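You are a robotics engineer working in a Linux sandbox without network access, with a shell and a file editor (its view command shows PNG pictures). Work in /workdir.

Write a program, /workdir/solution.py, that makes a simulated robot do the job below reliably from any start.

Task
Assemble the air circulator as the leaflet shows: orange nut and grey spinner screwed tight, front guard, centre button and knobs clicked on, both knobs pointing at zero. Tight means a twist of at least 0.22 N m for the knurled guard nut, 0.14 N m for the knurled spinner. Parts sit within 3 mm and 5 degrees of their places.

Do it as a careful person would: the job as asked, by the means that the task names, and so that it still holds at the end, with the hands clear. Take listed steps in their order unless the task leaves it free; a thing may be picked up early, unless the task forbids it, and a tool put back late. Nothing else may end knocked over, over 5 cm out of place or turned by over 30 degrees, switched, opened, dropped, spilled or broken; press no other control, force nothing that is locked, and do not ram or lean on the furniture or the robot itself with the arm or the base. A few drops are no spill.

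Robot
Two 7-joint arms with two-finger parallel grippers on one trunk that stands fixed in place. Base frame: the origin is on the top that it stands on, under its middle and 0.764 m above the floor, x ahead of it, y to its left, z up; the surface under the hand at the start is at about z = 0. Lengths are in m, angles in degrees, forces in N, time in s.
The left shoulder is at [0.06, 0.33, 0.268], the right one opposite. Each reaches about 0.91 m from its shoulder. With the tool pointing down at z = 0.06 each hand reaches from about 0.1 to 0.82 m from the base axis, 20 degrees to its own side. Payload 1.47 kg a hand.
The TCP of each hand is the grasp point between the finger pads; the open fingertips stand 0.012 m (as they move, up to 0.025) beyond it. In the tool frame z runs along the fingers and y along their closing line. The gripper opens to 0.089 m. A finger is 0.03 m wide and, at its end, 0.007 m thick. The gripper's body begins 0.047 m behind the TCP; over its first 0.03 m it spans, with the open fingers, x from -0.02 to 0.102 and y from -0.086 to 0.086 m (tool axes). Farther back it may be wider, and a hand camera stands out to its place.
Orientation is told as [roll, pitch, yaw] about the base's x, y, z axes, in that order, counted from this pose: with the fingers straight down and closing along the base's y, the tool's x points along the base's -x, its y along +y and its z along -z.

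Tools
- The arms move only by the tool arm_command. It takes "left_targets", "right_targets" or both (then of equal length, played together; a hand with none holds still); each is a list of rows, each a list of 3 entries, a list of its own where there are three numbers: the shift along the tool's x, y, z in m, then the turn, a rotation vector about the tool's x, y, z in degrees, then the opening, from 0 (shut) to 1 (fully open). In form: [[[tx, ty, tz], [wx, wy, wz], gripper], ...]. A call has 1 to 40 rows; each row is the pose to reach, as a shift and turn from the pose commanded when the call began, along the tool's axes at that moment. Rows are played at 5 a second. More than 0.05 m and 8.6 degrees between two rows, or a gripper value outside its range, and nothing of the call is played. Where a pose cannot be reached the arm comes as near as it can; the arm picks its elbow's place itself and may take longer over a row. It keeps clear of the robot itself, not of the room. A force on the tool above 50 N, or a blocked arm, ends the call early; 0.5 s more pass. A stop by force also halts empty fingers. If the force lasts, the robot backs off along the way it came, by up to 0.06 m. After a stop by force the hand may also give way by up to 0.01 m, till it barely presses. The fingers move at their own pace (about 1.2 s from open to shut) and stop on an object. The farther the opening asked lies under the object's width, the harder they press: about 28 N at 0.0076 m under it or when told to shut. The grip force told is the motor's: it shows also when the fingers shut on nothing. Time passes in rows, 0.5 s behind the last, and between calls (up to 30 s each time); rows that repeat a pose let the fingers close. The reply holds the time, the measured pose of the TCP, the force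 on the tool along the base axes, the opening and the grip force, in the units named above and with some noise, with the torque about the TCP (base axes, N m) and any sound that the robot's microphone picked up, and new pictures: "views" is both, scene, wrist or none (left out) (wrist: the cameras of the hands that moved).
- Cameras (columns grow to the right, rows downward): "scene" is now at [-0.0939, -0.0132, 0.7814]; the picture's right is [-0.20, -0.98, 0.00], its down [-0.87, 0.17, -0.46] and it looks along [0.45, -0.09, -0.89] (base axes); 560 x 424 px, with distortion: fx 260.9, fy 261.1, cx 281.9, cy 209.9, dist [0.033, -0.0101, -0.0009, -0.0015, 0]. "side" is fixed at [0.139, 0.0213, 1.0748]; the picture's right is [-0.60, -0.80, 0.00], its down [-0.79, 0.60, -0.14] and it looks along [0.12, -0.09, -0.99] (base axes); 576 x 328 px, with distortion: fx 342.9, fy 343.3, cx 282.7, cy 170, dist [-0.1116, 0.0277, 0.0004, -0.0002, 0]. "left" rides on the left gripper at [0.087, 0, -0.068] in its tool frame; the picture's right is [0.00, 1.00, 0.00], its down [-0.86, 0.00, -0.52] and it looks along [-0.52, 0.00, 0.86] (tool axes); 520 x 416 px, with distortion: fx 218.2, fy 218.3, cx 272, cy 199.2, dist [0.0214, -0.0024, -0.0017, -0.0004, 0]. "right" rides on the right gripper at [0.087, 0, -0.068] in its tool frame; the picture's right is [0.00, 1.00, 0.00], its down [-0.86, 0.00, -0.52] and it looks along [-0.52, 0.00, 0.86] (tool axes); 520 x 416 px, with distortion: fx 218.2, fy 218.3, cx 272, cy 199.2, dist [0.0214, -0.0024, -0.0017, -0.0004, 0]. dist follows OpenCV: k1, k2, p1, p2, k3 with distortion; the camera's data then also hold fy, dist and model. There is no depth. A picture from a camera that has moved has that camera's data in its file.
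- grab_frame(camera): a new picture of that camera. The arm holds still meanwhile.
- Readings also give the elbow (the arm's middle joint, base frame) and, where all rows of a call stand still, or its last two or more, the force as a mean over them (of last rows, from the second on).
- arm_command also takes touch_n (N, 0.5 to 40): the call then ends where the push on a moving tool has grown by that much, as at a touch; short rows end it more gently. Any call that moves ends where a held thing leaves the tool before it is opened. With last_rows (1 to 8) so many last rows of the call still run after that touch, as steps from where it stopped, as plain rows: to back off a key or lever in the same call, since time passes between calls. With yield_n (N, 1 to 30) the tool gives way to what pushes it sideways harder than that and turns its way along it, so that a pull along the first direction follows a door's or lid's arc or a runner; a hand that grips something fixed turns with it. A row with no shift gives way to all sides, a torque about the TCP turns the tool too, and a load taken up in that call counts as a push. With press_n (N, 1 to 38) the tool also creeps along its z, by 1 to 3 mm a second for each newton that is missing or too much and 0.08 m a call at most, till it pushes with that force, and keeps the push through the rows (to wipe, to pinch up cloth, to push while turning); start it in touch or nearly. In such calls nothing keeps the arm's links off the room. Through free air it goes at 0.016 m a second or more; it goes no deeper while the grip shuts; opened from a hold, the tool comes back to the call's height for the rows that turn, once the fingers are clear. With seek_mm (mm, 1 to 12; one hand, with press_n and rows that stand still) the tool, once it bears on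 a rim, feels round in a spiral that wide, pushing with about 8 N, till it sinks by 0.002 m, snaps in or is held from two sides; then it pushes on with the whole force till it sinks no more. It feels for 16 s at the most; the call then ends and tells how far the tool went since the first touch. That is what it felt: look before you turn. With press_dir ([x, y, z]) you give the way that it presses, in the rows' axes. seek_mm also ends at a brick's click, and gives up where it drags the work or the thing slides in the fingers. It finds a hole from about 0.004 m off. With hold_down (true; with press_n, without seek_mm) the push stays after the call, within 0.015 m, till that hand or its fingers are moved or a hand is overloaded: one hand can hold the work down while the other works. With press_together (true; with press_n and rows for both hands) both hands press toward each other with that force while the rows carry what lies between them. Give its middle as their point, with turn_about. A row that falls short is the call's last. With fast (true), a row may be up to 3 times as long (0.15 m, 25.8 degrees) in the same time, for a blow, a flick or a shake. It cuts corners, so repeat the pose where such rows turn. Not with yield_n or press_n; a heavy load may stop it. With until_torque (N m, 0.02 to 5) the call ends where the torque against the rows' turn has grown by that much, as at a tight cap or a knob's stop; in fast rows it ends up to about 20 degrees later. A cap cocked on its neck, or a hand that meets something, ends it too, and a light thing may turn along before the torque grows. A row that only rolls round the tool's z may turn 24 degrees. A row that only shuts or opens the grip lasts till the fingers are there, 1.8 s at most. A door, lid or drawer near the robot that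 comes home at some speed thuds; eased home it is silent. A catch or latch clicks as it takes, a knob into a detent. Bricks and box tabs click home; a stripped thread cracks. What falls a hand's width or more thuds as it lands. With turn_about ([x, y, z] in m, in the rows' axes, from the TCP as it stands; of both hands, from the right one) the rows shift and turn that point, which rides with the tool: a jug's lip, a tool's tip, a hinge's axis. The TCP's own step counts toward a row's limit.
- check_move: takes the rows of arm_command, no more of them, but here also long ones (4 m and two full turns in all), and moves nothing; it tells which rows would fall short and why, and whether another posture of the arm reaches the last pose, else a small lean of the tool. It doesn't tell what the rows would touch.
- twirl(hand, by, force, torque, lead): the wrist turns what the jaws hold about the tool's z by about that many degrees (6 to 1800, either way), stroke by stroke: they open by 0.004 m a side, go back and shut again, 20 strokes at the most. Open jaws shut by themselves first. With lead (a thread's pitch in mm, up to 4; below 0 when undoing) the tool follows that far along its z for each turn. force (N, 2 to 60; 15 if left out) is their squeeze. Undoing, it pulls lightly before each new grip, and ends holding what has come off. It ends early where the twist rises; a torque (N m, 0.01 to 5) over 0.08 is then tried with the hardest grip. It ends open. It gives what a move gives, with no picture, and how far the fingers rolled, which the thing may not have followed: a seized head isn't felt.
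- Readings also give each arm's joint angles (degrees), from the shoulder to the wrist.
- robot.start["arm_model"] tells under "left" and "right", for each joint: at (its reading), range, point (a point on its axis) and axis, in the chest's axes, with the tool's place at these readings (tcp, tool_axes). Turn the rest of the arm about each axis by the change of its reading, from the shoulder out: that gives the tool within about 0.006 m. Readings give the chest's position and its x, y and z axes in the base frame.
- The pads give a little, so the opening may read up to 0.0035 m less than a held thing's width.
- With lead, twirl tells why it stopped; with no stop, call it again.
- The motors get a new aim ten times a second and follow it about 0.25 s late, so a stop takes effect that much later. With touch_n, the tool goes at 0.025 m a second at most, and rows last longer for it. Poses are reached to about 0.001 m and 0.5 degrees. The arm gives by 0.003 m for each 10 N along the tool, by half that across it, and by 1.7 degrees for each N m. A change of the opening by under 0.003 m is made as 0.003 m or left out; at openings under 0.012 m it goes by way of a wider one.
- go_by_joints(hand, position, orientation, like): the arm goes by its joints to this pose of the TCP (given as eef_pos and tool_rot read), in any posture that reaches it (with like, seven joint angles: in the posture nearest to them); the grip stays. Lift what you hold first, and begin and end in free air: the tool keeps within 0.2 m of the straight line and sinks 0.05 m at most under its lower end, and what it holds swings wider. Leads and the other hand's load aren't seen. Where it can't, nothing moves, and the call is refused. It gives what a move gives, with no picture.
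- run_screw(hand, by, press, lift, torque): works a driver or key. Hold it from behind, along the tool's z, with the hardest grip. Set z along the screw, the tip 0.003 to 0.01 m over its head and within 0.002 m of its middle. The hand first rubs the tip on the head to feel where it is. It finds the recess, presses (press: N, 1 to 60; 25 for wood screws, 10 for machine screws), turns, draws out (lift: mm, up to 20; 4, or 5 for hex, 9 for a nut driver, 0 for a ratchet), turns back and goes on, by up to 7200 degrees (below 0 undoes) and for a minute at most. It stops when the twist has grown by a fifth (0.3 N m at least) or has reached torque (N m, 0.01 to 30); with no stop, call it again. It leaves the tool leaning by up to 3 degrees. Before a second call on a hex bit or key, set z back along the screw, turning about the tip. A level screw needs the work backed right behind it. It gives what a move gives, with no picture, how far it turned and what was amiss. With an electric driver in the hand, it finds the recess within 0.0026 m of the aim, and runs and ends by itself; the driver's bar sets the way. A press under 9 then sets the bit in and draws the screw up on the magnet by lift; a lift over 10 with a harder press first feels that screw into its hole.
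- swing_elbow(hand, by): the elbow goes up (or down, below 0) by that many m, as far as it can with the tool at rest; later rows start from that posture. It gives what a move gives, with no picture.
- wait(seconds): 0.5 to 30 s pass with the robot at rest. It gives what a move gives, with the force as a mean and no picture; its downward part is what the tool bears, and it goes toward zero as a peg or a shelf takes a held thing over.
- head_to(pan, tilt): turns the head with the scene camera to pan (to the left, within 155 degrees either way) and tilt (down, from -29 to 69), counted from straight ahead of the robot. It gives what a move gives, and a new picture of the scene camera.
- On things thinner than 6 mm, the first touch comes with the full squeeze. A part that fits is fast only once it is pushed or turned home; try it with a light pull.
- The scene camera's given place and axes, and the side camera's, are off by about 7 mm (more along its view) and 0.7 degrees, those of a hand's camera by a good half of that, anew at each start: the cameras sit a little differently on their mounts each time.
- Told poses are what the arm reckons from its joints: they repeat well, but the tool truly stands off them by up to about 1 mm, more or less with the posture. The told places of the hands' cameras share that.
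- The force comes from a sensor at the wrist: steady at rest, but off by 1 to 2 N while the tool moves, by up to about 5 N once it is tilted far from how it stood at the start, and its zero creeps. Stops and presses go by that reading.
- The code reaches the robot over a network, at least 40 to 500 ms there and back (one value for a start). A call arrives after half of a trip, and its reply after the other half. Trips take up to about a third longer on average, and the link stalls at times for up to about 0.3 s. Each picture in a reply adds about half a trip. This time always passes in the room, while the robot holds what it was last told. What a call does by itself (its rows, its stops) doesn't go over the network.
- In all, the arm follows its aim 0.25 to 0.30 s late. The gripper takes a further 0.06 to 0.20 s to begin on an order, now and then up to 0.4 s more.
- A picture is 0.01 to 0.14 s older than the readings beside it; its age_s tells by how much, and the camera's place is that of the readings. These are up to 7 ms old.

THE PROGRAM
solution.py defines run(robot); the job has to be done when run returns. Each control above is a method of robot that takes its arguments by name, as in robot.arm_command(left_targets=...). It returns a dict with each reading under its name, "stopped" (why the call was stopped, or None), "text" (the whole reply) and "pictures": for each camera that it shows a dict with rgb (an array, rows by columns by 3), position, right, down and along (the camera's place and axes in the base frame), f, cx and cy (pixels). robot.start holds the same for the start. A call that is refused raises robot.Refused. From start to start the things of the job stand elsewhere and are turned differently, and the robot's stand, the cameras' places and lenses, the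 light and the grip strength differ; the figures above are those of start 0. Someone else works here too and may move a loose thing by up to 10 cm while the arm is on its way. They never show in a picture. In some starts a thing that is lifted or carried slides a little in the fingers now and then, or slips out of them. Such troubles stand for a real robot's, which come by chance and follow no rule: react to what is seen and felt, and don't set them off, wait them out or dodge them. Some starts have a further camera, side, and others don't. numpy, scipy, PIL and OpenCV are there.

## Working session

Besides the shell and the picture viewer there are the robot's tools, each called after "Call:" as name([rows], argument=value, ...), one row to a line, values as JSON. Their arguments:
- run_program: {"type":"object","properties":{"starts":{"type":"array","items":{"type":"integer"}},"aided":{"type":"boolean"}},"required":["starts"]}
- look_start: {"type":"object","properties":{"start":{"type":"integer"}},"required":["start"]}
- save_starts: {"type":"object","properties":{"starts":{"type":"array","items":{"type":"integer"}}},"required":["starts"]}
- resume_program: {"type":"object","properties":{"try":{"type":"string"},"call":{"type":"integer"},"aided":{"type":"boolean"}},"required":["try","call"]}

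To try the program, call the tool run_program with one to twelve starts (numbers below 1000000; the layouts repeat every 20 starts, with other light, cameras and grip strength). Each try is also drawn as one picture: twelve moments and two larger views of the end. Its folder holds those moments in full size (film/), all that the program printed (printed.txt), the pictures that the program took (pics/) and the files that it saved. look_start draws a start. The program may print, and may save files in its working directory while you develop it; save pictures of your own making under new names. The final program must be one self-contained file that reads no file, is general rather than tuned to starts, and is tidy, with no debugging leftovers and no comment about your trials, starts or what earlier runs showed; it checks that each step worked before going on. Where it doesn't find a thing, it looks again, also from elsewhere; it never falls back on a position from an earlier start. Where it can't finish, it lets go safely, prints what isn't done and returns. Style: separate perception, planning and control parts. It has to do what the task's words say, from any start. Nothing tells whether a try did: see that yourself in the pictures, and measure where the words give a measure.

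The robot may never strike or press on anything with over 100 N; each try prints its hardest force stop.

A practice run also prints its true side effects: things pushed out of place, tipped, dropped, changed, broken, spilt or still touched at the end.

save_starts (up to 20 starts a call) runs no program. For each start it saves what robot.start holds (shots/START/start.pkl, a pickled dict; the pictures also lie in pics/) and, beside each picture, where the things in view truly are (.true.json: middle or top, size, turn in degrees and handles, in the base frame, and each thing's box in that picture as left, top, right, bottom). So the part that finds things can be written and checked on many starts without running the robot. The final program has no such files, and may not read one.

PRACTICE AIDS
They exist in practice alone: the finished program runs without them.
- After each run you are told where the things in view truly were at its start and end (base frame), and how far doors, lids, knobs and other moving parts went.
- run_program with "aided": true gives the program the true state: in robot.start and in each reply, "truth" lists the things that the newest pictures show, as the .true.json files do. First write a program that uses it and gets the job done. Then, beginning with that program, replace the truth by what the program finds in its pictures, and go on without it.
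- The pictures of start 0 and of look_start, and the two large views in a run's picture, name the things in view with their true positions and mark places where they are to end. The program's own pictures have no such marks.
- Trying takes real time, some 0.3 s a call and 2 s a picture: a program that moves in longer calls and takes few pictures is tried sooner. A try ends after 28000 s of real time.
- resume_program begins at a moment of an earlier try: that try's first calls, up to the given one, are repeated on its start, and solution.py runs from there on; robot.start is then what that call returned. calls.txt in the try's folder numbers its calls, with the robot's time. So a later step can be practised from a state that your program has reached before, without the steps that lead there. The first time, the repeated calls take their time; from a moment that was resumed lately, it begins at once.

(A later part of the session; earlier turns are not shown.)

```bash
cd /workdir && cat src/10_geometry.py src/15_gripper.py src/20_kit.py src/30_view.py
```

```text
"""Assembles the air circulator: knobs, rear guard, nut, rotor, spinner, front guard, button.

The file has five parts: the kit's dimensions, perception, planning, control and the job itself.
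Lengths are in metres, angles in degrees, forces in newtons; places are in the robot's base frame.
"""
from collections import Counter
from contextlib import suppress
from dataclasses import dataclass, replace
from functools import cache, cached_property
from itertools import chain, product

import cv2
import numpy as np
from scipy import ndimage
from scipy.optimize import least_squares
from scipy.spatial.transform import Rotation

UP = np.array([0.0, 0.0, 1.0])
FINGERS_DOWN = np.diag([-1.0, 1.0, -1.0])   # the tool's axes at roll = pitch = yaw = 0


def wrap(angle):
    return (angle + 180.0) % 360.0 - 180.0


def unit(angle):
    """The level unit vector with this bearing."""
    return np.array([np.cos(np.radians(angle)), np.sin(np.radians(angle)), 0.0])


def bearing(vector):
    return float(np.degrees(np.arctan2(vector[1], vector[0])))


def normalised(vectors):
    return vectors / np.maximum(np.linalg.norm(vectors, axis=-1, keepdims=True), 1e-9)


def level_distance(a, b):
    return float(np.hypot(a[0] - b[0], a[1] - b[1]))


def at_height(point, z):
    return np.array([point[0], point[1], z], float)


def about_z(angle):
    return Rotation.from_euler("z", angle, degrees=True).as_matrix()


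def tipping(tilt, heading):
    """The turn that tips an upright thing by this angle toward a bearing."""
    return Rotation.from_rotvec(tilt * unit(heading + 90.0), degrees=True)


@dataclass(frozen=True)
class Pose:
    """A tool pose with a level closing line.

    heading is the bearing of the camera's side of the tool; lean tips the wrist toward that side.
    """
    position: np.ndarray
    heading: float
    lean: float = 0.0

    @cached_property
    def axes(self):
        tipped = Rotation.from_euler("y", -self.lean, degrees=True).as_matrix()
        return about_z(self.heading + 180.0) @ FINGERS_DOWN @ tipped

    def shifted(self, shift):
        return replace(self, position=self.position + shift)

    def at(self, z):
        return replace(self, position=at_height(self.position, z))

    def backed(self, distance):
        return self.shifted(-distance * self.axes[:, 2])


# The gripper, in the tool frame.

FULL_OPENING = 0.089


def fingertip(opening):
    """How far the fingertips stand beyond the TCP; they swing on an arc as they shut."""
    return 0.055 * np.sqrt(1.0 - ((opening / 2 - 0.009) / 0.055) ** 2) - 0.030


# Blocks that enclose it, each as two end faces (z, x from, x to, y from, y to): the palm, the body,
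# the wrist, the box on its back, the camera and the camera's rod.
BODY_BLOCKS = [((-0.047, -0.022, 0.022, -0.046, 0.046), (-0.075, -0.036, 0.036, -0.050, 0.050)),
               ((-0.075, -0.032, 0.032, -0.052, 0.052), (-0.200, -0.040, 0.040, -0.052, 0.052)),
               ((-0.200, -0.060, 0.060, -0.060, 0.060), (-0.300, -0.075, 0.075, -0.075, 0.075)),
               ((-0.082, -0.059, -0.030, -0.018, 0.018), (-0.122, -0.059, -0.030, -0.018, 0.018)),
               ((-0.060, 0.076, 0.102, -0.015, 0.015), (-0.105, 0.076, 0.114, -0.015, 0.015)),
               ((-0.090, 0.070, 0.090, -0.007, 0.007), (-0.130, 0.035, 0.055, -0.007, 0.007))]


def finger_blocks(opening):
    """The blocks of the palm and the fingers, which are those that the hand's camera sees."""
    inner, tip = opening / 2, fingertip(opening)
    blocks = BODY_BLOCKS[:1]
    for side in (-1, 1):
        faces = [(z, -half, half, side * inner, side * (inner + thick)) for z, half, thick in
                 ((tip, 0.015, 0.007), (tip - 0.030, 0.016, 0.013), (tip - 0.050, 0.017, 0.040),
                  (-0.076, 0.017, 0.043))]
        blocks += zip(faces, faces[1:])
    return blocks


def block_points(block, spacing=1.0):
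    """Points on the skin of a block."""
    def steps(start, end):
        return np.linspace(start, end, int(abs(np.subtract(end, start)).max() / spacing) + 2)

    points = []
    for layer, (z, x0, x1, y0, y1) in enumerate(steps(*block)):
        points += [(x, y, z) for x in steps(x0, x1) for y in steps(y0, y1)
                   if layer == 0 or x in (x0, x1) or y in (y0, y1)]
    return np.array(points)


# ---------------------------------------------------------------------------------------------
# The kit. Each part's frame has its origin at the middle of its foot; the stand's lies under the
# shaft, with x pointing from the knobs to the motor, which is the way to the dials' zero.
# ---------------------------------------------------------------------------------------------

@dataclass(frozen=True)
class Outline:
    """A convex edge of a part; the channel is higher inside it (sense 1) or outside (sense -1)."""
    points: np.ndarray
    channel: str
    contrast: float
    sense: float = 1.0
    hole: bool = False
    cover: np.ndarray = None    # corners of a body that may hide it

    def shifted(self, shift):
        return replace(self, points=self.points + shift)


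@dataclass(frozen=True)
class Band:
    """A ring round a part's axis, and the shares of a colour there that count as none and as all."""
    colour: str
    z: float
    radii: tuple
    shares: tuple = (0.3, 1.0)


@dataclass(frozen=True)
class Edge:
    """The silhouette of some rings (radius, height) of a part."""
    colour: str
    profile: tuple
    face: int = 0        # it shows only from above (1), only from below (-1), or from all sides
    kind: str = "rim"    # the colour lies inside a rim and round a hole; a bore is dark
    weight: float = 1.0


@dataclass(frozen=True)
class Looks:
    """How a part shows however it lies: as a blob of colour round a point on its axis, and by its edges."""
    middle: float    # height of that point over the foot
    radii: tuple     # within which the first edge's colour shows, and beyond which it does not
    edges: tuple


@dataclass(frozen=True, eq=False)
class Part:
    name: str
    body: tuple              # cylinders (radius, bottom, top, perhaps a bore) that enclose it
    bands: tuple
    outlines: tuple
    looks: Looks = None
    width: float = 0.0       # between the fingers
    opening: float = 0.0     # of the fingers as they come down
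    tips: float = 0.0        # height of the fingertips over the foot in the grip
    rim_grip: float = 0.0    # from the axis to the grip, if it is taken by its wall
    meets: float = 0.0       # height of its foot over the stand's where the two can first touch,
    rests: float = 0.0       # where it rests when put on loosely,
    seat: float = 0.0        # and where it is home
    click_top: float = 0.0   # for a push fit: height of the face to push on
    grip_push: float = 17.0  # and the hardest push that the grip on it bears
    lead: float = 0.0        # for a thread: its pitch in mm
    twist: float = 0.0       # and the torque to tighten it with, in N m

    @property
    def radius(self):
        return max(cylinder[0] for cylinder in self.body)

    @property
    def height(self):
        return max(cylinder[2] for cylinder in self.body)

    @property
    def colour(self):
        return self.looks.edges[0].colour

    @property
    def lies_loose(self):
        return not self.lead and not self.click_top

    @property
    def small(self):
        """Whether it fits between the fingers as a whole."""
        return 2 * self.radius < FULL_OPENING

    @property
    def sides(self):
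        """The sides of the hand on which its axis can lie in the grip."""
        return (1.0, -1.0) if self.rim_grip else (0.0,)

    def half_height(self, tilt):
        """The height of its middle where it rests upright, on its side or upside down."""
        return self.radius if abs(tilt) == 90 else self.height / 2

    def hull(self):
        return np.vstack([rings((radius, bottom), (radius, top))[::4] for radius, bottom, top, *_ in self.body])


def rings(*profile):
    return np.array([r * unit(angle) + z * UP for r, z in profile for angle in range(0, 360, 5)])


def plate(back, front, side, corner, heights):
    centres = [(front - corner, side - corner), (back + corner, side - corner),
               (back + corner, corner - side), (front - corner, corner - side)]
    return np.array([at_height(centre, z) + corner * unit(90 * quarter + angle) for z in heights
                     for quarter, centre in enumerate(centres) for angle in range(0, 91, 10)])


BOARD_TOP, BOARD_HALF = 0.009, np.array([0.17, 0.38])
STAND_BACK, STAND_FRONT, STAND_SIDE, STAND_DECK = -0.1312, 0.055, 0.064, 0.028
PINS = (np.array([-0.1071, 0.0311, 0.0]), np.array([-0.1071, -0.0311, 0.0]))

STAND = Part(
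    "stand", ((0.042, 0.0, 0.090), (0.0165, 0.090, 0.108), (0.005, 0.108, 0.146)),
    (Band("white", 0.107, (0.006, 0.014), (0.2, 0.9)), Band("teal", 0.09, (0.026, 0.036), (0.4, 1.0))),
    (Outline(plate(STAND_BACK, STAND_FRONT, STAND_SIDE, 0.023, (0.0238, 0.0128)), "cool", 0.08),
     Outline(rings((0.016, 0.1063), (0.0163, 0.090)), "red", 0.08)))
KNOB = Part(
    "knob", ((0.0135, 0.0, 0.017),),
    (Band("white", 0.016, (0.0, 0.011)), Band("wood", 0.012, (0.020, 0.026))),
    (Outline(rings((0.0134, 0.0155), (0.0115, 0.017)), "pale", 0.15),),
    Looks(0.0085, (0.009, 0.019), (
        Edge("white", ((0.0134, 0.0), (0.0134, 0.0155), (0.0115, 0.017))), Edge("white", ((0.0033, 0.0),), -1, "bore", 3.0))),
    width=0.0265, opening=0.050, tips=0.0025, meets=0.036, rests=0.0297, seat=0.0285, click_top=0.017,
    grip_push=0.0)
REAR_GUARD = Part(
    "rear guard", ((0.060, 0.0, 0.003), (0.072, 0.003, 0.015, 0.055), (0.0835, 0.015, 0.046, 0.074)),
    (Band("white", 0.003, (0.020, 0.031)), Band("wood", 0.0, (0.0, 0.012), (0.1, 0.8)),
     Band("white", 0.046, (0.078, 0.084), (0.1, 0.8)), Band("wood", 0.01, (0.040, 0.070), (0.05, 0.4))),
    (Outline(rings((0.0175, 0.003)), "pale", 0.15, -1, True), Outline(rings((0.0337, 0.003)), "pale", 0.15),
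     Outline(rings((0.0828, 0.046)), "pale", 0.15)),
    Looks(0.002, (0.033, 0.040), (
        Edge("white", ((0.0337, 0.0), (0.0337, 0.003))), Edge("white", ((0.0175, 0.002),), 0, "hole"),
        Edge("white", ((0.0828, 0.041), (0.0828, 0.046))))),
    width=0.0045, opening=0.030, tips=0.035, rim_grip=0.081, meets=0.146, rests=0.090, seat=0.090)
NUT = Part(
    "guard nut", ((0.026, 0.0, 0.012),),
    (Band("orange", 0.012, (0.018, 0.025), (0.2, 1.0)), Band("orange", 0.012, (0.0, 0.010), (0.8, 0.0)),
     Band("orange", 0.012, (0.034, 0.040), (0.6, 0.0))),
    (Outline(rings((0.026, 0.012)), "warm", 0.05), Outline(rings((0.0168, 0.012)), "warm", 0.05, -1, True)),
    Looks(0.006, (0.026, 0.032), (
        Edge("orange", ((0.026, 0.0), (0.026, 0.012))), Edge("orange", ((0.0168, 0.012),), 1, "hole"),
        Edge("orange", ((0.0168, 0.0),), -1, "hole"))),
    width=0.052, opening=0.072, tips=0.002, meets=0.146, rests=0.100, seat=0.093, lead=1.2, twist=0.33)
ROTOR = Part(
    "rotor", ((0.067, 0.0, 0.019), (0.020, 0.0, 0.026)),
    (Band("blue", 0.026, (0.007, 0.019), (0.2, 1.0)), Band("blue", 0.015, (0.030, 0.055), (0.2, 0.7)),
     Band("blue", 0.015, (0.070, 0.082), (0.4, 0.0))),
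    (Outline(rings((0.004, 0.026)), "pale", 0.15, -1, True), Outline(rings((0.0197, 0.026)), "pale", 0.08)),
    Looks(0.012, (0.060, 0.072), (
        Edge("blue", ((0.066, 0.013),), weight=0.5), Edge("blue", ((0.0197, 0.026),), 1),
        Edge("blue", ((0.004, 0.026),), 1, "bore", 5.0))),
    width=0.040, opening=0.060, tips=0.020, meets=0.146, rests=0.109, seat=0.109)
SPINNER = Part(
    "spinner", ((0.015, 0.0, 0.020),),
    (Band("dark", 0.015, (0.0, 0.011)), Band("wood", 0.010, (0.022, 0.028))),
    (Outline(rings((0.015, 0.001), (0.0151, 0.012), (0.011, 0.0172), (0.005, 0.0195)), "red", 0.04, -1),),
    Looks(0.009, (0.010, 0.020), (
        Edge("dark", ((0.015, 0.0), (0.015, 0.012), (0.011, 0.0172), (0.005, 0.0195))),
        Edge("dark", ((0.0043, 0.0),), -1, "bore", 3.0))),
    width=0.0297, opening=0.055, tips=0.0055, meets=0.146, rests=0.140, seat=0.135, lead=1.0, twist=0.20)
FRONT_GUARD = Part(
    "front guard", ((0.0885, 0.0, 0.037), (0.024, 0.0, 0.048), (0.005, 0.0, 0.058)),
    (Band("white", 0.048, (0.0, 0.021)), Band("teal", 0.008, (0.080, 0.088), (0.05, 0.7)),
     Band("wood", 0.03, (0.045, 0.070), (0.05, 0.35))),
    (Outline(rings((0.0239, 0.0475)), "pale", 0.1), Outline(rings((0.0877, 0.001), (0.0877, 0.011)), "warm", 0.05, -1)),
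    Looks(0.046, (0.022, 0.030), (
        Edge("white", ((0.024, 0.038), (0.024, 0.048))), Edge("white", ((0.024, 0.048),), 1),
        Edge("teal", ((0.0877, 0.0), (0.0877, 0.011))))),
    width=0.048, opening=0.064, tips=0.038, meets=0.137, rests=0.130, seat=0.129, click_top=0.058,
    grip_push=38.0)
BUTTON = Part(
    "centre button", ((0.019, 0.0, 0.015),),
    (Band("orange", 0.011, (0.0, 0.015)), Band("orange", 0.011, (0.026, 0.032), (0.5, 0.0))),
    (Outline(rings((0.0191, 0.0098), (0.011, 0.0135)), "warm", 0.05),),
    Looks(0.007, (0.012, 0.024), (
        Edge("orange", ((0.0191, 0.0), (0.0191, 0.0098), (0.011, 0.0135))),
        Edge("orange", ((0.005, 0.0),), -1, "bore", 3.0))),
    width=0.0375, opening=0.060, tips=0.0025, meets=0.187, rests=0.1795, seat=0.178, click_top=0.015)


# ---------------------------------------------------------------------------------------------
# Perception
# ---------------------------------------------------------------------------------------------

def ramp(values, low, high):
    return np.clip((values - low) / (high - low), 0.0, 1.0)


class View:
    """A picture with its camera; colours are taken relative to the wood of the kit's board."""

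    def __init__(self, picture, mount=np.zeros(6), wood=None):
        self.picture = picture
        self.rgb = picture["rgb"].astype(np.float32) + 1.0
        self.told_axes = Rotation.from_matrix(
            np.array([picture["right"], picture["down"], picture["along"]]).T).as_matrix()
        self.remount(mount)
        self.wood = self.wood_colour(wood)
        self.clear = np.ones(self.rgb.shape[:2], np.float32)
        self.maps = {}

    def remount(self, mount):
        """Corrects the told place of the camera by a shift and a turn along its own axes."""
        self.origin = np.array(self.picture["position"]) + self.told_axes @ mount[:3]
        self.axes = self.told_axes @ Rotation.from_rotvec(mount[3:]).as_matrix()

    def wood_colour(self, known):
        pixels = cv2.blur(self.rgb, (3, 3))[::3, ::3].reshape(-1, 3)
        tint = np.log(pixels[:, [0, 2]] / pixels[:, [1]])
        woody = (np.abs(tint - (0.22, -0.45)) < (0.2, 0.22)).all(1) & (pixels[:, 1] > 40)
        if woody.mean() < 0.02:
            return np.array([130.0, 105.0, 70.0], np.float32) if known is None else known
        for _ in range(2):
            woody = (np.abs(tint - np.median(tint[woody], 0)) < 0.07).all(1) & (pixels[:, 1] > 40)
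        return np.median(pixels[woody], 0)

    def hide(self, points):
        """Marks what lies behind the convex body with these corners as unseen."""
        corners = cv2.convexHull(self.project(points).round().astype(np.int32))
        cv2.fillConvexPoly(self.clear, corners, 0.0)
        cv2.polylines(self.clear, [corners], True, 0.0, 7)

    def project(self, points):
        local = (points - self.origin) @ self.axes
        depth = np.maximum(local[..., 2], 1e-3)
        x, y = np.clip(local[..., 0] / depth, -2, 2), np.clip(local[..., 1] / depth, -2, 2)
        k1, k2, p1, p2, k3 = self.picture["dist"]
        r2 = x * x + y * y
        scale = 1 + r2 * (k1 + r2 * (k2 + r2 * k3))
        column = x * scale + 2 * p1 * x * y + p2 * (r2 + 2 * x * x)
        row = y * scale + p1 * (r2 + 2 * y * y) + 2 * p2 * x * y
        return np.stack([self.picture["f"] * column + self.picture["cx"],
                         self.picture["fy"] * row + self.picture["cy"]], -1)

    def pixel_size(self, point):
        return float((point - self.origin) @ self.axes[:, 2]) / self.picture["f"]

    def map(self, name):
        """A colour class (0 to 1), or a contrast that is linear in the colours."""
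        if not self.maps:
            red, green, blue = np.moveaxis(cv2.GaussianBlur(self.rgb, (0, 0), 0.6) / self.wood, 2, 0)
            u, v, light = np.log(red / green) + 0.22, np.log(blue / green) - 0.33, np.log(green)
            grey = ramp(np.hypot(u, v), 0.24, 0.14)
            self.maps = {
                "wood": ramp(np.hypot(u - 0.22, v + 0.33), 0.24, 0.14),
                "teal": ramp(u, -0.15, -0.3) * ramp(v, 0.3, 0.18),
                "blue": ramp(v, 0.12, 0.25) * ramp(u, 0.1, 0.0),
                "orange": ramp(u + 0.3 * v, 0.2, 0.3) * ramp(v, -0.03, -0.12),
                "white": grey * ramp(light, -0.05, 0.2),
                "dark": grey * ramp(light, 0.15, -0.1),
                "tones": np.log(np.dstack([red, green, blue]) + 0.15),
                "red": red, "light": green, "pale": blue, "cool": blue - red, "warm": 1.5 * red - green,
            }
        return self.maps[name]

    def sample(self, image, pixels):
        if image.ndim == 3:
            return cv2.remap(image, pixels.astype(np.float32), None, cv2.INTER_LINEAR, borderValue=0.0)
        return ndimage.map_coordinates(image, [pixels[..., 1], pixels[..., 0]], order=1)
```

```bash
cd /workdir && cat src/31_search.py src/32_fit.py src/40_kinematics.py src/42_scene.py
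```

```text
@dataclass(frozen=True)
class Place:
    """Where a thing is: the middle of its foot, its bearing, and the turn that tips it from upright."""
    position: np.ndarray
    yaw: float = 0.0
    tip: Rotation = Rotation.identity()
    quality: float = 0.0    # how well it was seen, 0 to 1

    @cached_property
    def axes(self):
        return self.tip.as_matrix() @ about_z(self.yaw)

    @property
    def tilt(self):
        return float(np.degrees(np.arccos(np.clip(self.axes[2, 2], -1.0, 1.0))))

    def tilt_toward(self, heading):
        return bearing([self.axes[2, 2], self.axes[:, 2] @ unit(heading)])

    def to_base(self, points):
        return self.position + points @ self.axes.T

    def to_local(self, points):
        return (points - self.position) @ self.axes


@dataclass(frozen=True)
class Area:
    """A level rectangle."""
    place: Place
    half: np.ndarray

    def grown(self, margin):
        return replace(self, half=self.half + margin)

    def grid(self, cell):
        x, y = (np.arange(-half, half + cell / 2, cell) for half in self.half)
        return self.place.to_base(np.stack(np.meshgrid(x, y, [0.0], indexing="ij"), -1)[:, :, 0])

    def inset(self, points):
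        """How far inside the border the points lie."""
        return np.min(self.half - np.abs(self.place.to_local(points)[..., :2]), -1)


def around(point, half):
    return Area(Place(np.asarray(point, float)), np.array([half, half]))


def find_board(views):
    """The kit's board, as the largest patch of its wood on the table; its x points away from the robot."""
    cell = 0.004
    grid = Area(Place(np.array([0.42, 0.0, BOARD_TOP])), np.array([0.40, 0.85])).grid(cell)
    wood = np.max([view.sample(view.map("wood") * view.clear, view.project(grid)) for view in views], 0)
    patches, count = ndimage.label(ndimage.binary_opening(wood > 0.5, iterations=2))
    if count == 0:
        return None
    largest = patches == np.argmax(np.bincount(patches[patches > 0]))
    middle, size, yaw = cv2.minAreaRect(grid[largest][:, :2].astype(np.float32))
    if size[0] > size[1]:
        size, yaw = size[::-1], yaw + 90.0
    if min(size) < 0.2:
        return None
    return Area(Place(at_height(middle, BOARD_TOP), wrap(2 * yaw) / 2), np.array(size) / 2)


def ring_kernel(radii, cell):
    ticks = np.arange(-int(radii[1] / cell) - 1, int(radii[1] / cell) + 2) * cell
    radius = np.hypot(*np.meshgrid(ticks, ticks))
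    ring = ramp(radii[1] - radius, -cell / 2, cell / 2) * ramp(radius - radii[0], -cell, 0.0)
    return (ring / ring.sum()).astype(np.float32)


def likeness(view, bands, grid, cell):
    """How well the colours round each point of the grid match a part standing there (0 to 1)."""
    score = np.ones(grid.shape[:2])
    for band in bands:
        pixels, ring = view.project(grid + band.z * UP), ring_kernel(band.radii, cell)
        seen, colour = (cv2.filter2D(view.sample(image, pixels), -1, ring, borderType=cv2.BORDER_CONSTANT)
                        for image in (view.clear, view.map(band.colour) * view.clear))
        score *= ramp(colour / np.maximum(seen, 0.1), *band.shares) * ramp(seen, 0.3, 0.7)
    return score ** (1.0 / len(bands))


def search(views, part, area, count=1, least=0.5):
    """The best places, at most count, for this part in an area."""
    cell = 0.002
    grid = area.grown(max(band.radii[1] for band in part.bands)).grid(cell)
    score = np.max([likeness(view, part.bands, grid, cell) for view in views], 0) * (area.inset(grid) >= 0)
    places = []
    while len(places) < count and score.max() >= least:
        peak = np.unravel_index(score.argmax(), score.shape)
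        near = np.linalg.norm(grid - grid[peak], axis=2) < 1.8 * part.radius
        top = near & (score > 0.97 * score[peak])
        places.append(Place(grid[top].mean(0), quality=float(score[peak])))
        score[near] = 0.0
    return places


def stand_bearing(views, position):
    """The stand's yaw: the one that lays its foot on teal."""
    deck = np.array([(x, y, STAND_DECK) for x in np.linspace(STAND_BACK + 0.008, -0.05, 8)
                     for y in np.linspace(0.008 - STAND_SIDE, STAND_SIDE - 0.008, 10)])
    yaws = np.arange(-180.0, 180.0, 1.5)
    points = np.array([Place(position, yaw).to_base(deck) for yaw in yaws])
    score = sum(view.sample(view.map("teal"), view.project(points)).mean(1) for view in views)
    return float(yaws[ndimage.gaussian_filter1d(score, 3.0, mode="wrap").argmax()])


def pointer_bearing(view, position):
    """The bearing of the dark line on a knob's top, or None where none shows."""
    top = position + KNOB.height * UP
    face = around(top, 0.012).grid(0.0002)
    light = view.sample(view.map("light"), view.project(face))
    radius = np.linalg.norm(face - top, axis=2)
    darkness = (1.0 - light / np.median(light[radius < 0.009])) * (radius < 0.0112)
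    inner = darkness * (radius < 0.008)
    if inner.max() < 0.2:
        return None
    blobs, _ = ndimage.label(darkness > 0.45 * inner.max())
    line = blobs == blobs.flat[inner.argmax()]
    points, weights = (face[line] - top)[:, :2], darkness[line] - 0.4 * inner.max()
    outward = bearing(np.average(points, 0, weights))
    along = bearing(np.linalg.eigh(np.cov(points.T, aweights=weights))[1][:, 1])
    return outward + wrap(2 * (along - outward)) / 2


def contour(view, outline, place, count=60):
    """Points of the thing that lie on this outline in the picture, and their outward normals."""
    pixels = view.project(place.to_base(outline.points))
    hull = cv2.convexHull(pixels.astype(np.float32), returnPoints=False)[:, 0]
    loop = np.append(hull, hull[0])
    run = np.append(0.0, np.cumsum(np.linalg.norm(np.diff(pixels[loop], axis=0), axis=1)))
    count = int(np.clip(run[-1] / 2.5, 12, 2 * count))
    stops = np.linspace(0.0, run[-1], count, endpoint=False)
    points = np.stack([np.interp(stops, run, axis) for axis in outline.points[loop].T], 1)
    pixels = view.project(place.to_base(points))
    along = np.roll(pixels, -1, 0) - np.roll(pixels, 1, 0)
    normals = along[:, ::-1] * (1, -1) / np.maximum(np.linalg.norm(along, axis=1, keepdims=True), 1e-9)
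    return points, pixels, normals * np.sign(np.sum(normals * (pixels - pixels.mean(0))))


def trace(view, outline, place, reach):
    """Finds the edge near each point of an outline: the points, pixels, normals and the count looked at."""
    points, pixels, normals = contour(view, outline, place)
    offsets = np.arange(-reach - 2.0, reach + 2.01, 0.25)
    lines = pixels[:, None] + offsets[:, None] * normals[:, None]
    seen = view.sample(view.clear, lines).min(1) > 0.99
    if outline.cover is not None:
        cover = cv2.convexHull(view.project(place.to_base(outline.cover)).astype(np.float32))
        seen &= [cv2.pointPolygonTest(cover, pixel.tolist(), True) < -3.0 for pixel in pixels]
    profiles = outline.sense * view.sample(view.map(outline.channel), lines)
    fall = -4.0 * ndimage.gaussian_filter1d(profiles, 2.0, axis=1, order=1, mode="nearest")
    peaks = (fall > np.roll(fall, 1, 1)) & (fall >= np.roll(fall, -1, 1)) & (np.abs(offsets) <= reach)
    merit = np.where(peaks, fall, 0.0) * (1.0 - 0.5 * (offsets / reach) ** 2).clip(0.0)
    best = merit.argmax(1).clip(1, len(offsets) - 2)
    before, peak, after = (fall[np.arange(len(best)), best + k] for k in (-1, 0, 1))
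    shift = offsets[best] + 0.125 * (before - after) / np.minimum(before - 2 * peak + after, -1e-9)
    found = seen & (merit.max(1) > 0.0) & (peak > outline.contrast)
    return points[found], (pixels + shift[:, None] * normals)[found], normals[found], int(seen.sum())


def misses(view, place, edges):
    points, pixels, normals, _ = edges
    return np.sum(normals * (view.project(place.to_base(points)) - pixels), 1)


def pull_in(view, outlines, place, radius):
    """Shifts a place, by up to radius, to where the outlines lie best on edges of the picture."""
    step = max(view.pixel_size(place.position), radius / 70)
    ticks = np.arange(-radius, radius + step / 2, step)
    shifts = np.stack(np.meshgrid(ticks, ticks, [0.0]), -1).reshape(-1, 3)
    score = np.zeros(len(shifts))
    for outline in outlines:
        points, _, normals = contour(view, outline, place, 24)
        pixels = view.project(place.to_base(points) + shifts[:, None])
        image = view.map(outline.channel)
        fall = outline.sense * (view.sample(image, pixels - 1.2 * normals) - view.sample(image, pixels + 1.2 * normals))
        score += np.mean(np.tanh(fall / (6 * outline.contrast)) * view.sample(view.clear, pixels), 1)
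    return replace(place, position=place.position + shifts[score.argmax()])


def fit(views, outlines, place, height=1e-5, yaw=1e-3, mount=None):
    """Refines a place to the edges in these views; height and yaw say how far these may be off.

    With a mount, the camera's place on the hand is refined too, and that array is changed.
    """
    free = np.hstack([0.02, 0.02, height, yaw, [] if mount is None else [0.004] * 3 + [0.007] * 3])
    state = np.zeros(len(free))

    def apply(state):
        if mount is not None:
            mount[:] = state[4:] * free[4:]
            for view in views:
                view.remount(mount)
        return Place(place.position + state[:3] * free[:3], place.yaw + state[3] * free[3])

    def errors(state):
        moved = apply(state)
        return np.concatenate([misses(view, moved, edges) for view, edges in traced] + [0.5 * state])

    if mount is not None:
        state[4:] = mount / free[4:]
    for reach in (3.0, 2.0, 1.5) if mount is None else (9.0, 6.0, 3.0, 2.0, 1.5):
        moved = apply(state)
        traced = [(view, trace(view, outline, moved, reach)) for view in views for outline in outlines]
        state = least_squares(errors, state, loss="cauchy", f_scale=0.3 * reach, max_nfev=12).x
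    tolerance = max(0.8, 0.0006 / views[0].pixel_size(place.position))
    hits = np.sum(np.abs(errors(state)[:-len(state)]) < tolerance)
    looked = sum(edges[3] for _, edges in traced)
    return replace(apply(state), quality=float(hits / max(looked, 20)))


def recognise(view, part, area, count=1, height=1e-5):
    """Places in an area where both the colours and the outlines of this part show."""
    found = []
    for guess in search([view], part, area, count + 2, least=0.65):
        if part is STAND:
            guess = replace(guess, yaw=stand_bearing([view], guess.position))
        place = fit([view], part.outlines, pull_in(view, part.outlines, guess, 0.008),
                    height=height, yaw=3.0 if part is STAND else 1e-3)
        if place.quality > 0.5:
            found.append(replace(place, quality=place.quality * guess.quality))
    return sorted(found, key=lambda place: -place.quality)[:count]


# ---------------------------------------------------------------------------------------------
# Planning
# ---------------------------------------------------------------------------------------------

class Arm:
    """One arm's kinematics, in the posture with the elbow above the line to the tool."""

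    FREE = [0, 1, 3, 4, 5, 6]
    MARGIN = np.array([10.0, 6.0, 10.0, 6.0, 25.0, 10.0, 25.0])

    def __init__(self, start, side):
        model = start["arm_model"][side]
        chest, origin = np.array(start["chest axes"]).T, np.array(start["chest position"])
        self.side = side
        self.reading = np.array(model["at"])
        self.limits = np.array(model["range"])
        self.limits[5, 0] = 10.0    # so that the wrist never straightens
        self.points = np.array(model["point"]) @ chest.T + origin
        self.hinges = np.array(model["axis"]) @ chest.T
        self.hinges /= np.linalg.norm(self.hinges, axis=1, keepdims=True)
        self.tcp = chest @ model["tcp"] + origin
        self.tool = chest @ np.array(model["tool_axes"]).T
        self.base = at_height(self.points[0], 0.0)

    def azimuth(self, point):
        return bearing(point - self.base)

    def radius(self, point):
        return level_distance(point, self.base)

    def roll(self, pose):
        """The tool's heading, counted from the direction in which the arm reaches out."""
        return wrap(pose.heading - self.azimuth(pose.position))

    def path(self, start, goal, step=0.03, turn=15.0):
        """Poses from start to goal on a way round the arm's base; the wrist stays within its range."""
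        first, last = (np.array([self.azimuth(pose.position), self.radius(pose.position), pose.position[2],
                                 self.roll(pose), pose.lean]) for pose in (start, goal))
        swing, reach, rise, roll, lean = last - first
        length = np.linalg.norm([np.radians(swing) * max(first[1], last[1]), reach, rise])
        count = int(np.ceil(max(length / step, np.hypot(swing + roll, lean) / turn, 1.0)))
        return [Pose(self.base + radius * unit(azimuth) + z * UP, azimuth + roll, lean)
                for azimuth, radius, z, roll, lean in np.linspace(first, last, count + 1)[1:]]

    def parking(self):
        azimuth = 80.0 * np.sign(self.base[1])
        return Pose(self.base + 0.36 * unit(azimuth) + 0.42 * UP, azimuth)

    def forward(self, joints):
        count = len(joints)
        turn, shift = np.tile(np.eye(3), (count, 1, 1)), np.zeros((count, 3))
        points, hinges = [], []
        for index, (point, hinge) in enumerate(zip(self.points, self.hinges)):
            points.append(turn @ point + shift)
            hinges.append(turn @ hinge)
            angles = np.radians(joints[:, index] - self.reading[index])
            step = Rotation.from_rotvec(angles[:, None] * hinge).as_matrix()
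            shift = shift + np.einsum("nij,nj->ni", turn, point - step @ point)
            turn = turn @ step
        return turn @ self.tcp + shift, turn @ self.tool, np.stack(points, 1), np.stack(hinges, 1)

    def solve(self, poses):
        """Joint angles for each pose, and whether they reach it well inside the joints' ranges."""
        positions = np.array([pose.position for pose in poses])
        axes = np.array([pose.axes for pose in poses])
        joints = np.tile([0.0, 0.0, 0.0, 110.0, 0.0, 70.0, 0.0], (len(poses), 1))
        joints[:, 0] = [np.sign(self.hinges[0, 2]) * self.azimuth(p) for p in positions]
        wrist_sense = np.sign(self.forward(joints[:1])[3][0, 6, 2])
        joints[:, 6] = [wrist_sense * self.roll(pose) for pose in poses]
        for _ in range(25):
            tcp, tool, points, hinges = self.forward(joints)
            turn = Rotation.from_matrix(axes @ tool.transpose(0, 2, 1)).as_rotvec()
            error = np.hstack([positions - tcp, 0.3 * turn])
            rates = np.concatenate([np.cross(hinges, tcp[:, None] - points), 0.3 * hinges], 2)
            rates = rates[:, self.FREE]
            normal = rates @ rates.transpose(0, 2, 1) + 1e-4 * np.eye(6)
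            step = np.degrees(np.linalg.solve(normal, rates @ error[:, :, None]))[:, :, 0]
            joints[:, self.FREE] += step / np.maximum(1.0, np.abs(step).max(1, keepdims=True) / 20.0)
        inside = (joints > self.limits[:, 0] + self.MARGIN) & (joints < self.limits[:, 1] - self.MARGIN)
        return joints, inside.all(1) & (np.linalg.norm(error, axis=1) < 5e-4)


@dataclass(frozen=True)
class Solid:
    """An upright obstacle: a rectangle widened by a radius, between two heights; it may be a tube."""
    area: Area
    radius: float
    bottom: float
    top: float
    bore: float = -1.0

    def level_gap(self, points):
        outside = np.maximum(np.abs(self.area.place.to_local(points)[..., :2]) - self.area.half, 0.0)
        return np.sqrt(outside[..., 0] ** 2 + outside[..., 1] ** 2) - self.radius

    def distance(self, points):
        gap = self.level_gap(points)
        level = np.maximum(np.maximum(gap, self.bore - self.radius - gap), 0.0)
        upright = np.maximum(np.maximum(points[..., 2] - self.top, self.bottom - points[..., 2]), 0.0)
        return np.sqrt(level ** 2 + upright ** 2)

    def shrunk(self, by):
        return Solid(self.area, self.radius - by, self.bottom + by, self.top - by, self.bore + by)


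def cylinders(part, place):
    foot = place.position
    if place.tilt > 5.0:
        hull, middle = place.to_base(part.hull()), place.to_base(part.height / 2 * UP)
        return [Solid(around(middle, 0.0), np.linalg.norm((hull - middle)[:, :2], axis=1).max(), -1.0, hull[:, 2].max())]
    return [Solid(around(foot, 0.0), radius, foot[2] + bottom, foot[2] + top, *bore)
            for radius, bottom, top, *bore in part.body]


def block(place, xs, ys, top):
    middle = Place(place.to_base(np.array([np.mean(xs), np.mean(ys), 0.0])), place.yaw)
    return Solid(Area(middle, np.abs([xs[1] - xs[0], ys[1] - ys[0]]) / 2), 0.0, -1.0, place.position[2] + top)


@dataclass(eq=False)
class Item:
    """One piece of the kit: where it goes in the stand's frame, and where it lies until then."""
    part: Part
    socket: np.ndarray
    place: Place = None
    lost: bool = False      # it has to be looked for, from that place on
    astray: bool = False    # it lies so that it cannot be mounted from there
    turns: float = 0.0      # how far it is screwed on
    mounted: bool = False

    @property
    def middle(self):
        return self.place.to_base(self.part.looks.middle * UP)


class Scene:
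    """What is known of the workplace."""

    def __init__(self):
        self.board = None
        self.stand = None
        self.held = None    # the item that a hand went for last
        self.items = [Item(KNOB, pin) for pin in PINS] + [
            Item(part, np.zeros(3)) for part in (REAR_GUARD, NUT, ROTOR, SPINNER, FRONT_GUARD, BUTTON)]

    def loose(self):
        return [item for item in self.items if not item.mounted]

    def item(self, part):
        return next(item for item in self.items if item.part is part)

    def target(self, item, height):
        return self.stand.to_base(item.socket + height * UP)

    def on_socket(self, item):
        """Whether an item sits on its pin or on the shaft, fast or not."""
        offset = item.place.position - self.target(item, (item.part.rests + item.part.seat) / 2)
        return np.hypot(*offset[:2]) < 0.005 and abs(offset[2]) < 0.009 and item.place.tilt < 10.0

    @property
    def deck(self):
        middle = np.array([(STAND_BACK + STAND_FRONT) / 2, 0.0, STAND_DECK])
        return Area(Place(self.stand.to_base(middle), self.stand.yaw), np.array([STAND_FRONT - middle[0], STAND_SIDE]))

    def ground(self, point):
        """The height of the surface under a point."""
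        return max([0.0] + [area.place.position[2] for area in (self.board, self.deck) if area.inset(point) > 0.0])

    def things(self, without=None, ahead=False):
        """The kit as obstacles; with ahead, also the parts that will be on the stand before this item's turn."""
        solids = cylinders(STAND, self.stand) + [
            block(self.stand, (STAND_BACK, STAND_FRONT), (-STAND_SIDE, STAND_SIDE), STAND_DECK),
            block(self.stand, (-0.022, 0.022), (-0.058, 0.058), 0.080)]
        for item in self.items:
            if item is without:
                ahead = False
                continue
            if item.mounted or ahead:
                solids += cylinders(item.part, Place(self.target(item, item.part.seat)))
            if not item.mounted and item.place is not None:
                solids += cylinders(item.part, item.place)
        return solids

    def surroundings(self, item):
        """Room left for what stands round the board: the leaflet behind it, tools at its ends.

        Where an item has strayed off the board, the table is taken to be bare that far.
        """
        place, (depth, length) = self.board.place, self.board.half
        bare = np.zeros(2)
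        if item is not None and item.astray and self.board.inset(item.middle) < 0.03:
            bare = np.maximum(np.abs(place.to_local(item.middle)[:2]) + 0.045 - self.board.half, 0.0)
        behind = [block(place, (depth + gap, 1.0), (-1.5, 1.5), top)
                  for gap, top in ((0.01 + bare[0], 0.07), (0.05, 0.16), (0.10, 0.27))]
        beside = [block(place, (-depth, 1.0), (side * (length + gap), side * 1.5), top)
                  for gap, top in ((0.02 + bare[1], 0.07), (0.15, 0.24)) for side in (-1, 1)]
        return behind + beside

    def solids(self, without=None, ahead=False):
        return self.things(without, ahead) + self.surroundings(without)

    def can_rest(self, item, place):
        """Whether an item can lie like this: not in the ground, and flat on it or propped by other things."""
        part, hull = item.part, place.to_base(item.part.hull())
        air = hull[:, 2].min() - self.ground(hull.mean(0))
        propped = min(solid.distance(hull).min() for solid in self.things(item)) < 0.01
        flat = part.small or abs(place.axes[2, 2]) > 0.85
        return air > -0.012 - 0.15 * part.radius and (propped or air < 0.008 and flat)

    def stand_outlines(self):
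        """The edges that show of the stand and of what is on it, in the stand's frame."""
        plate_edge, boss_edge = STAND.outlines
        cover = STAND.hull()
        outlines = [replace(plate_edge, cover=cover[cover[:, 2] > STAND_DECK]), boss_edge]
        for item in self.items:
            if item.mounted:
                part = item.part
                if part is REAR_GUARD:
                    outlines = [boss_edge]
                elif part is not KNOB:
                    outlines = [edge for edge in outlines if edge.points[:, 0].max() > part.radius]
                outlines += [edge.shifted(item.socket + part.seat * UP) for edge in part.outlines if not edge.hole]
        return outlines

    @property
    def guarded(self):
        """Whether the rear guard is on, which hides the stand's foot."""
        return self.item(REAR_GUARD).mounted
```

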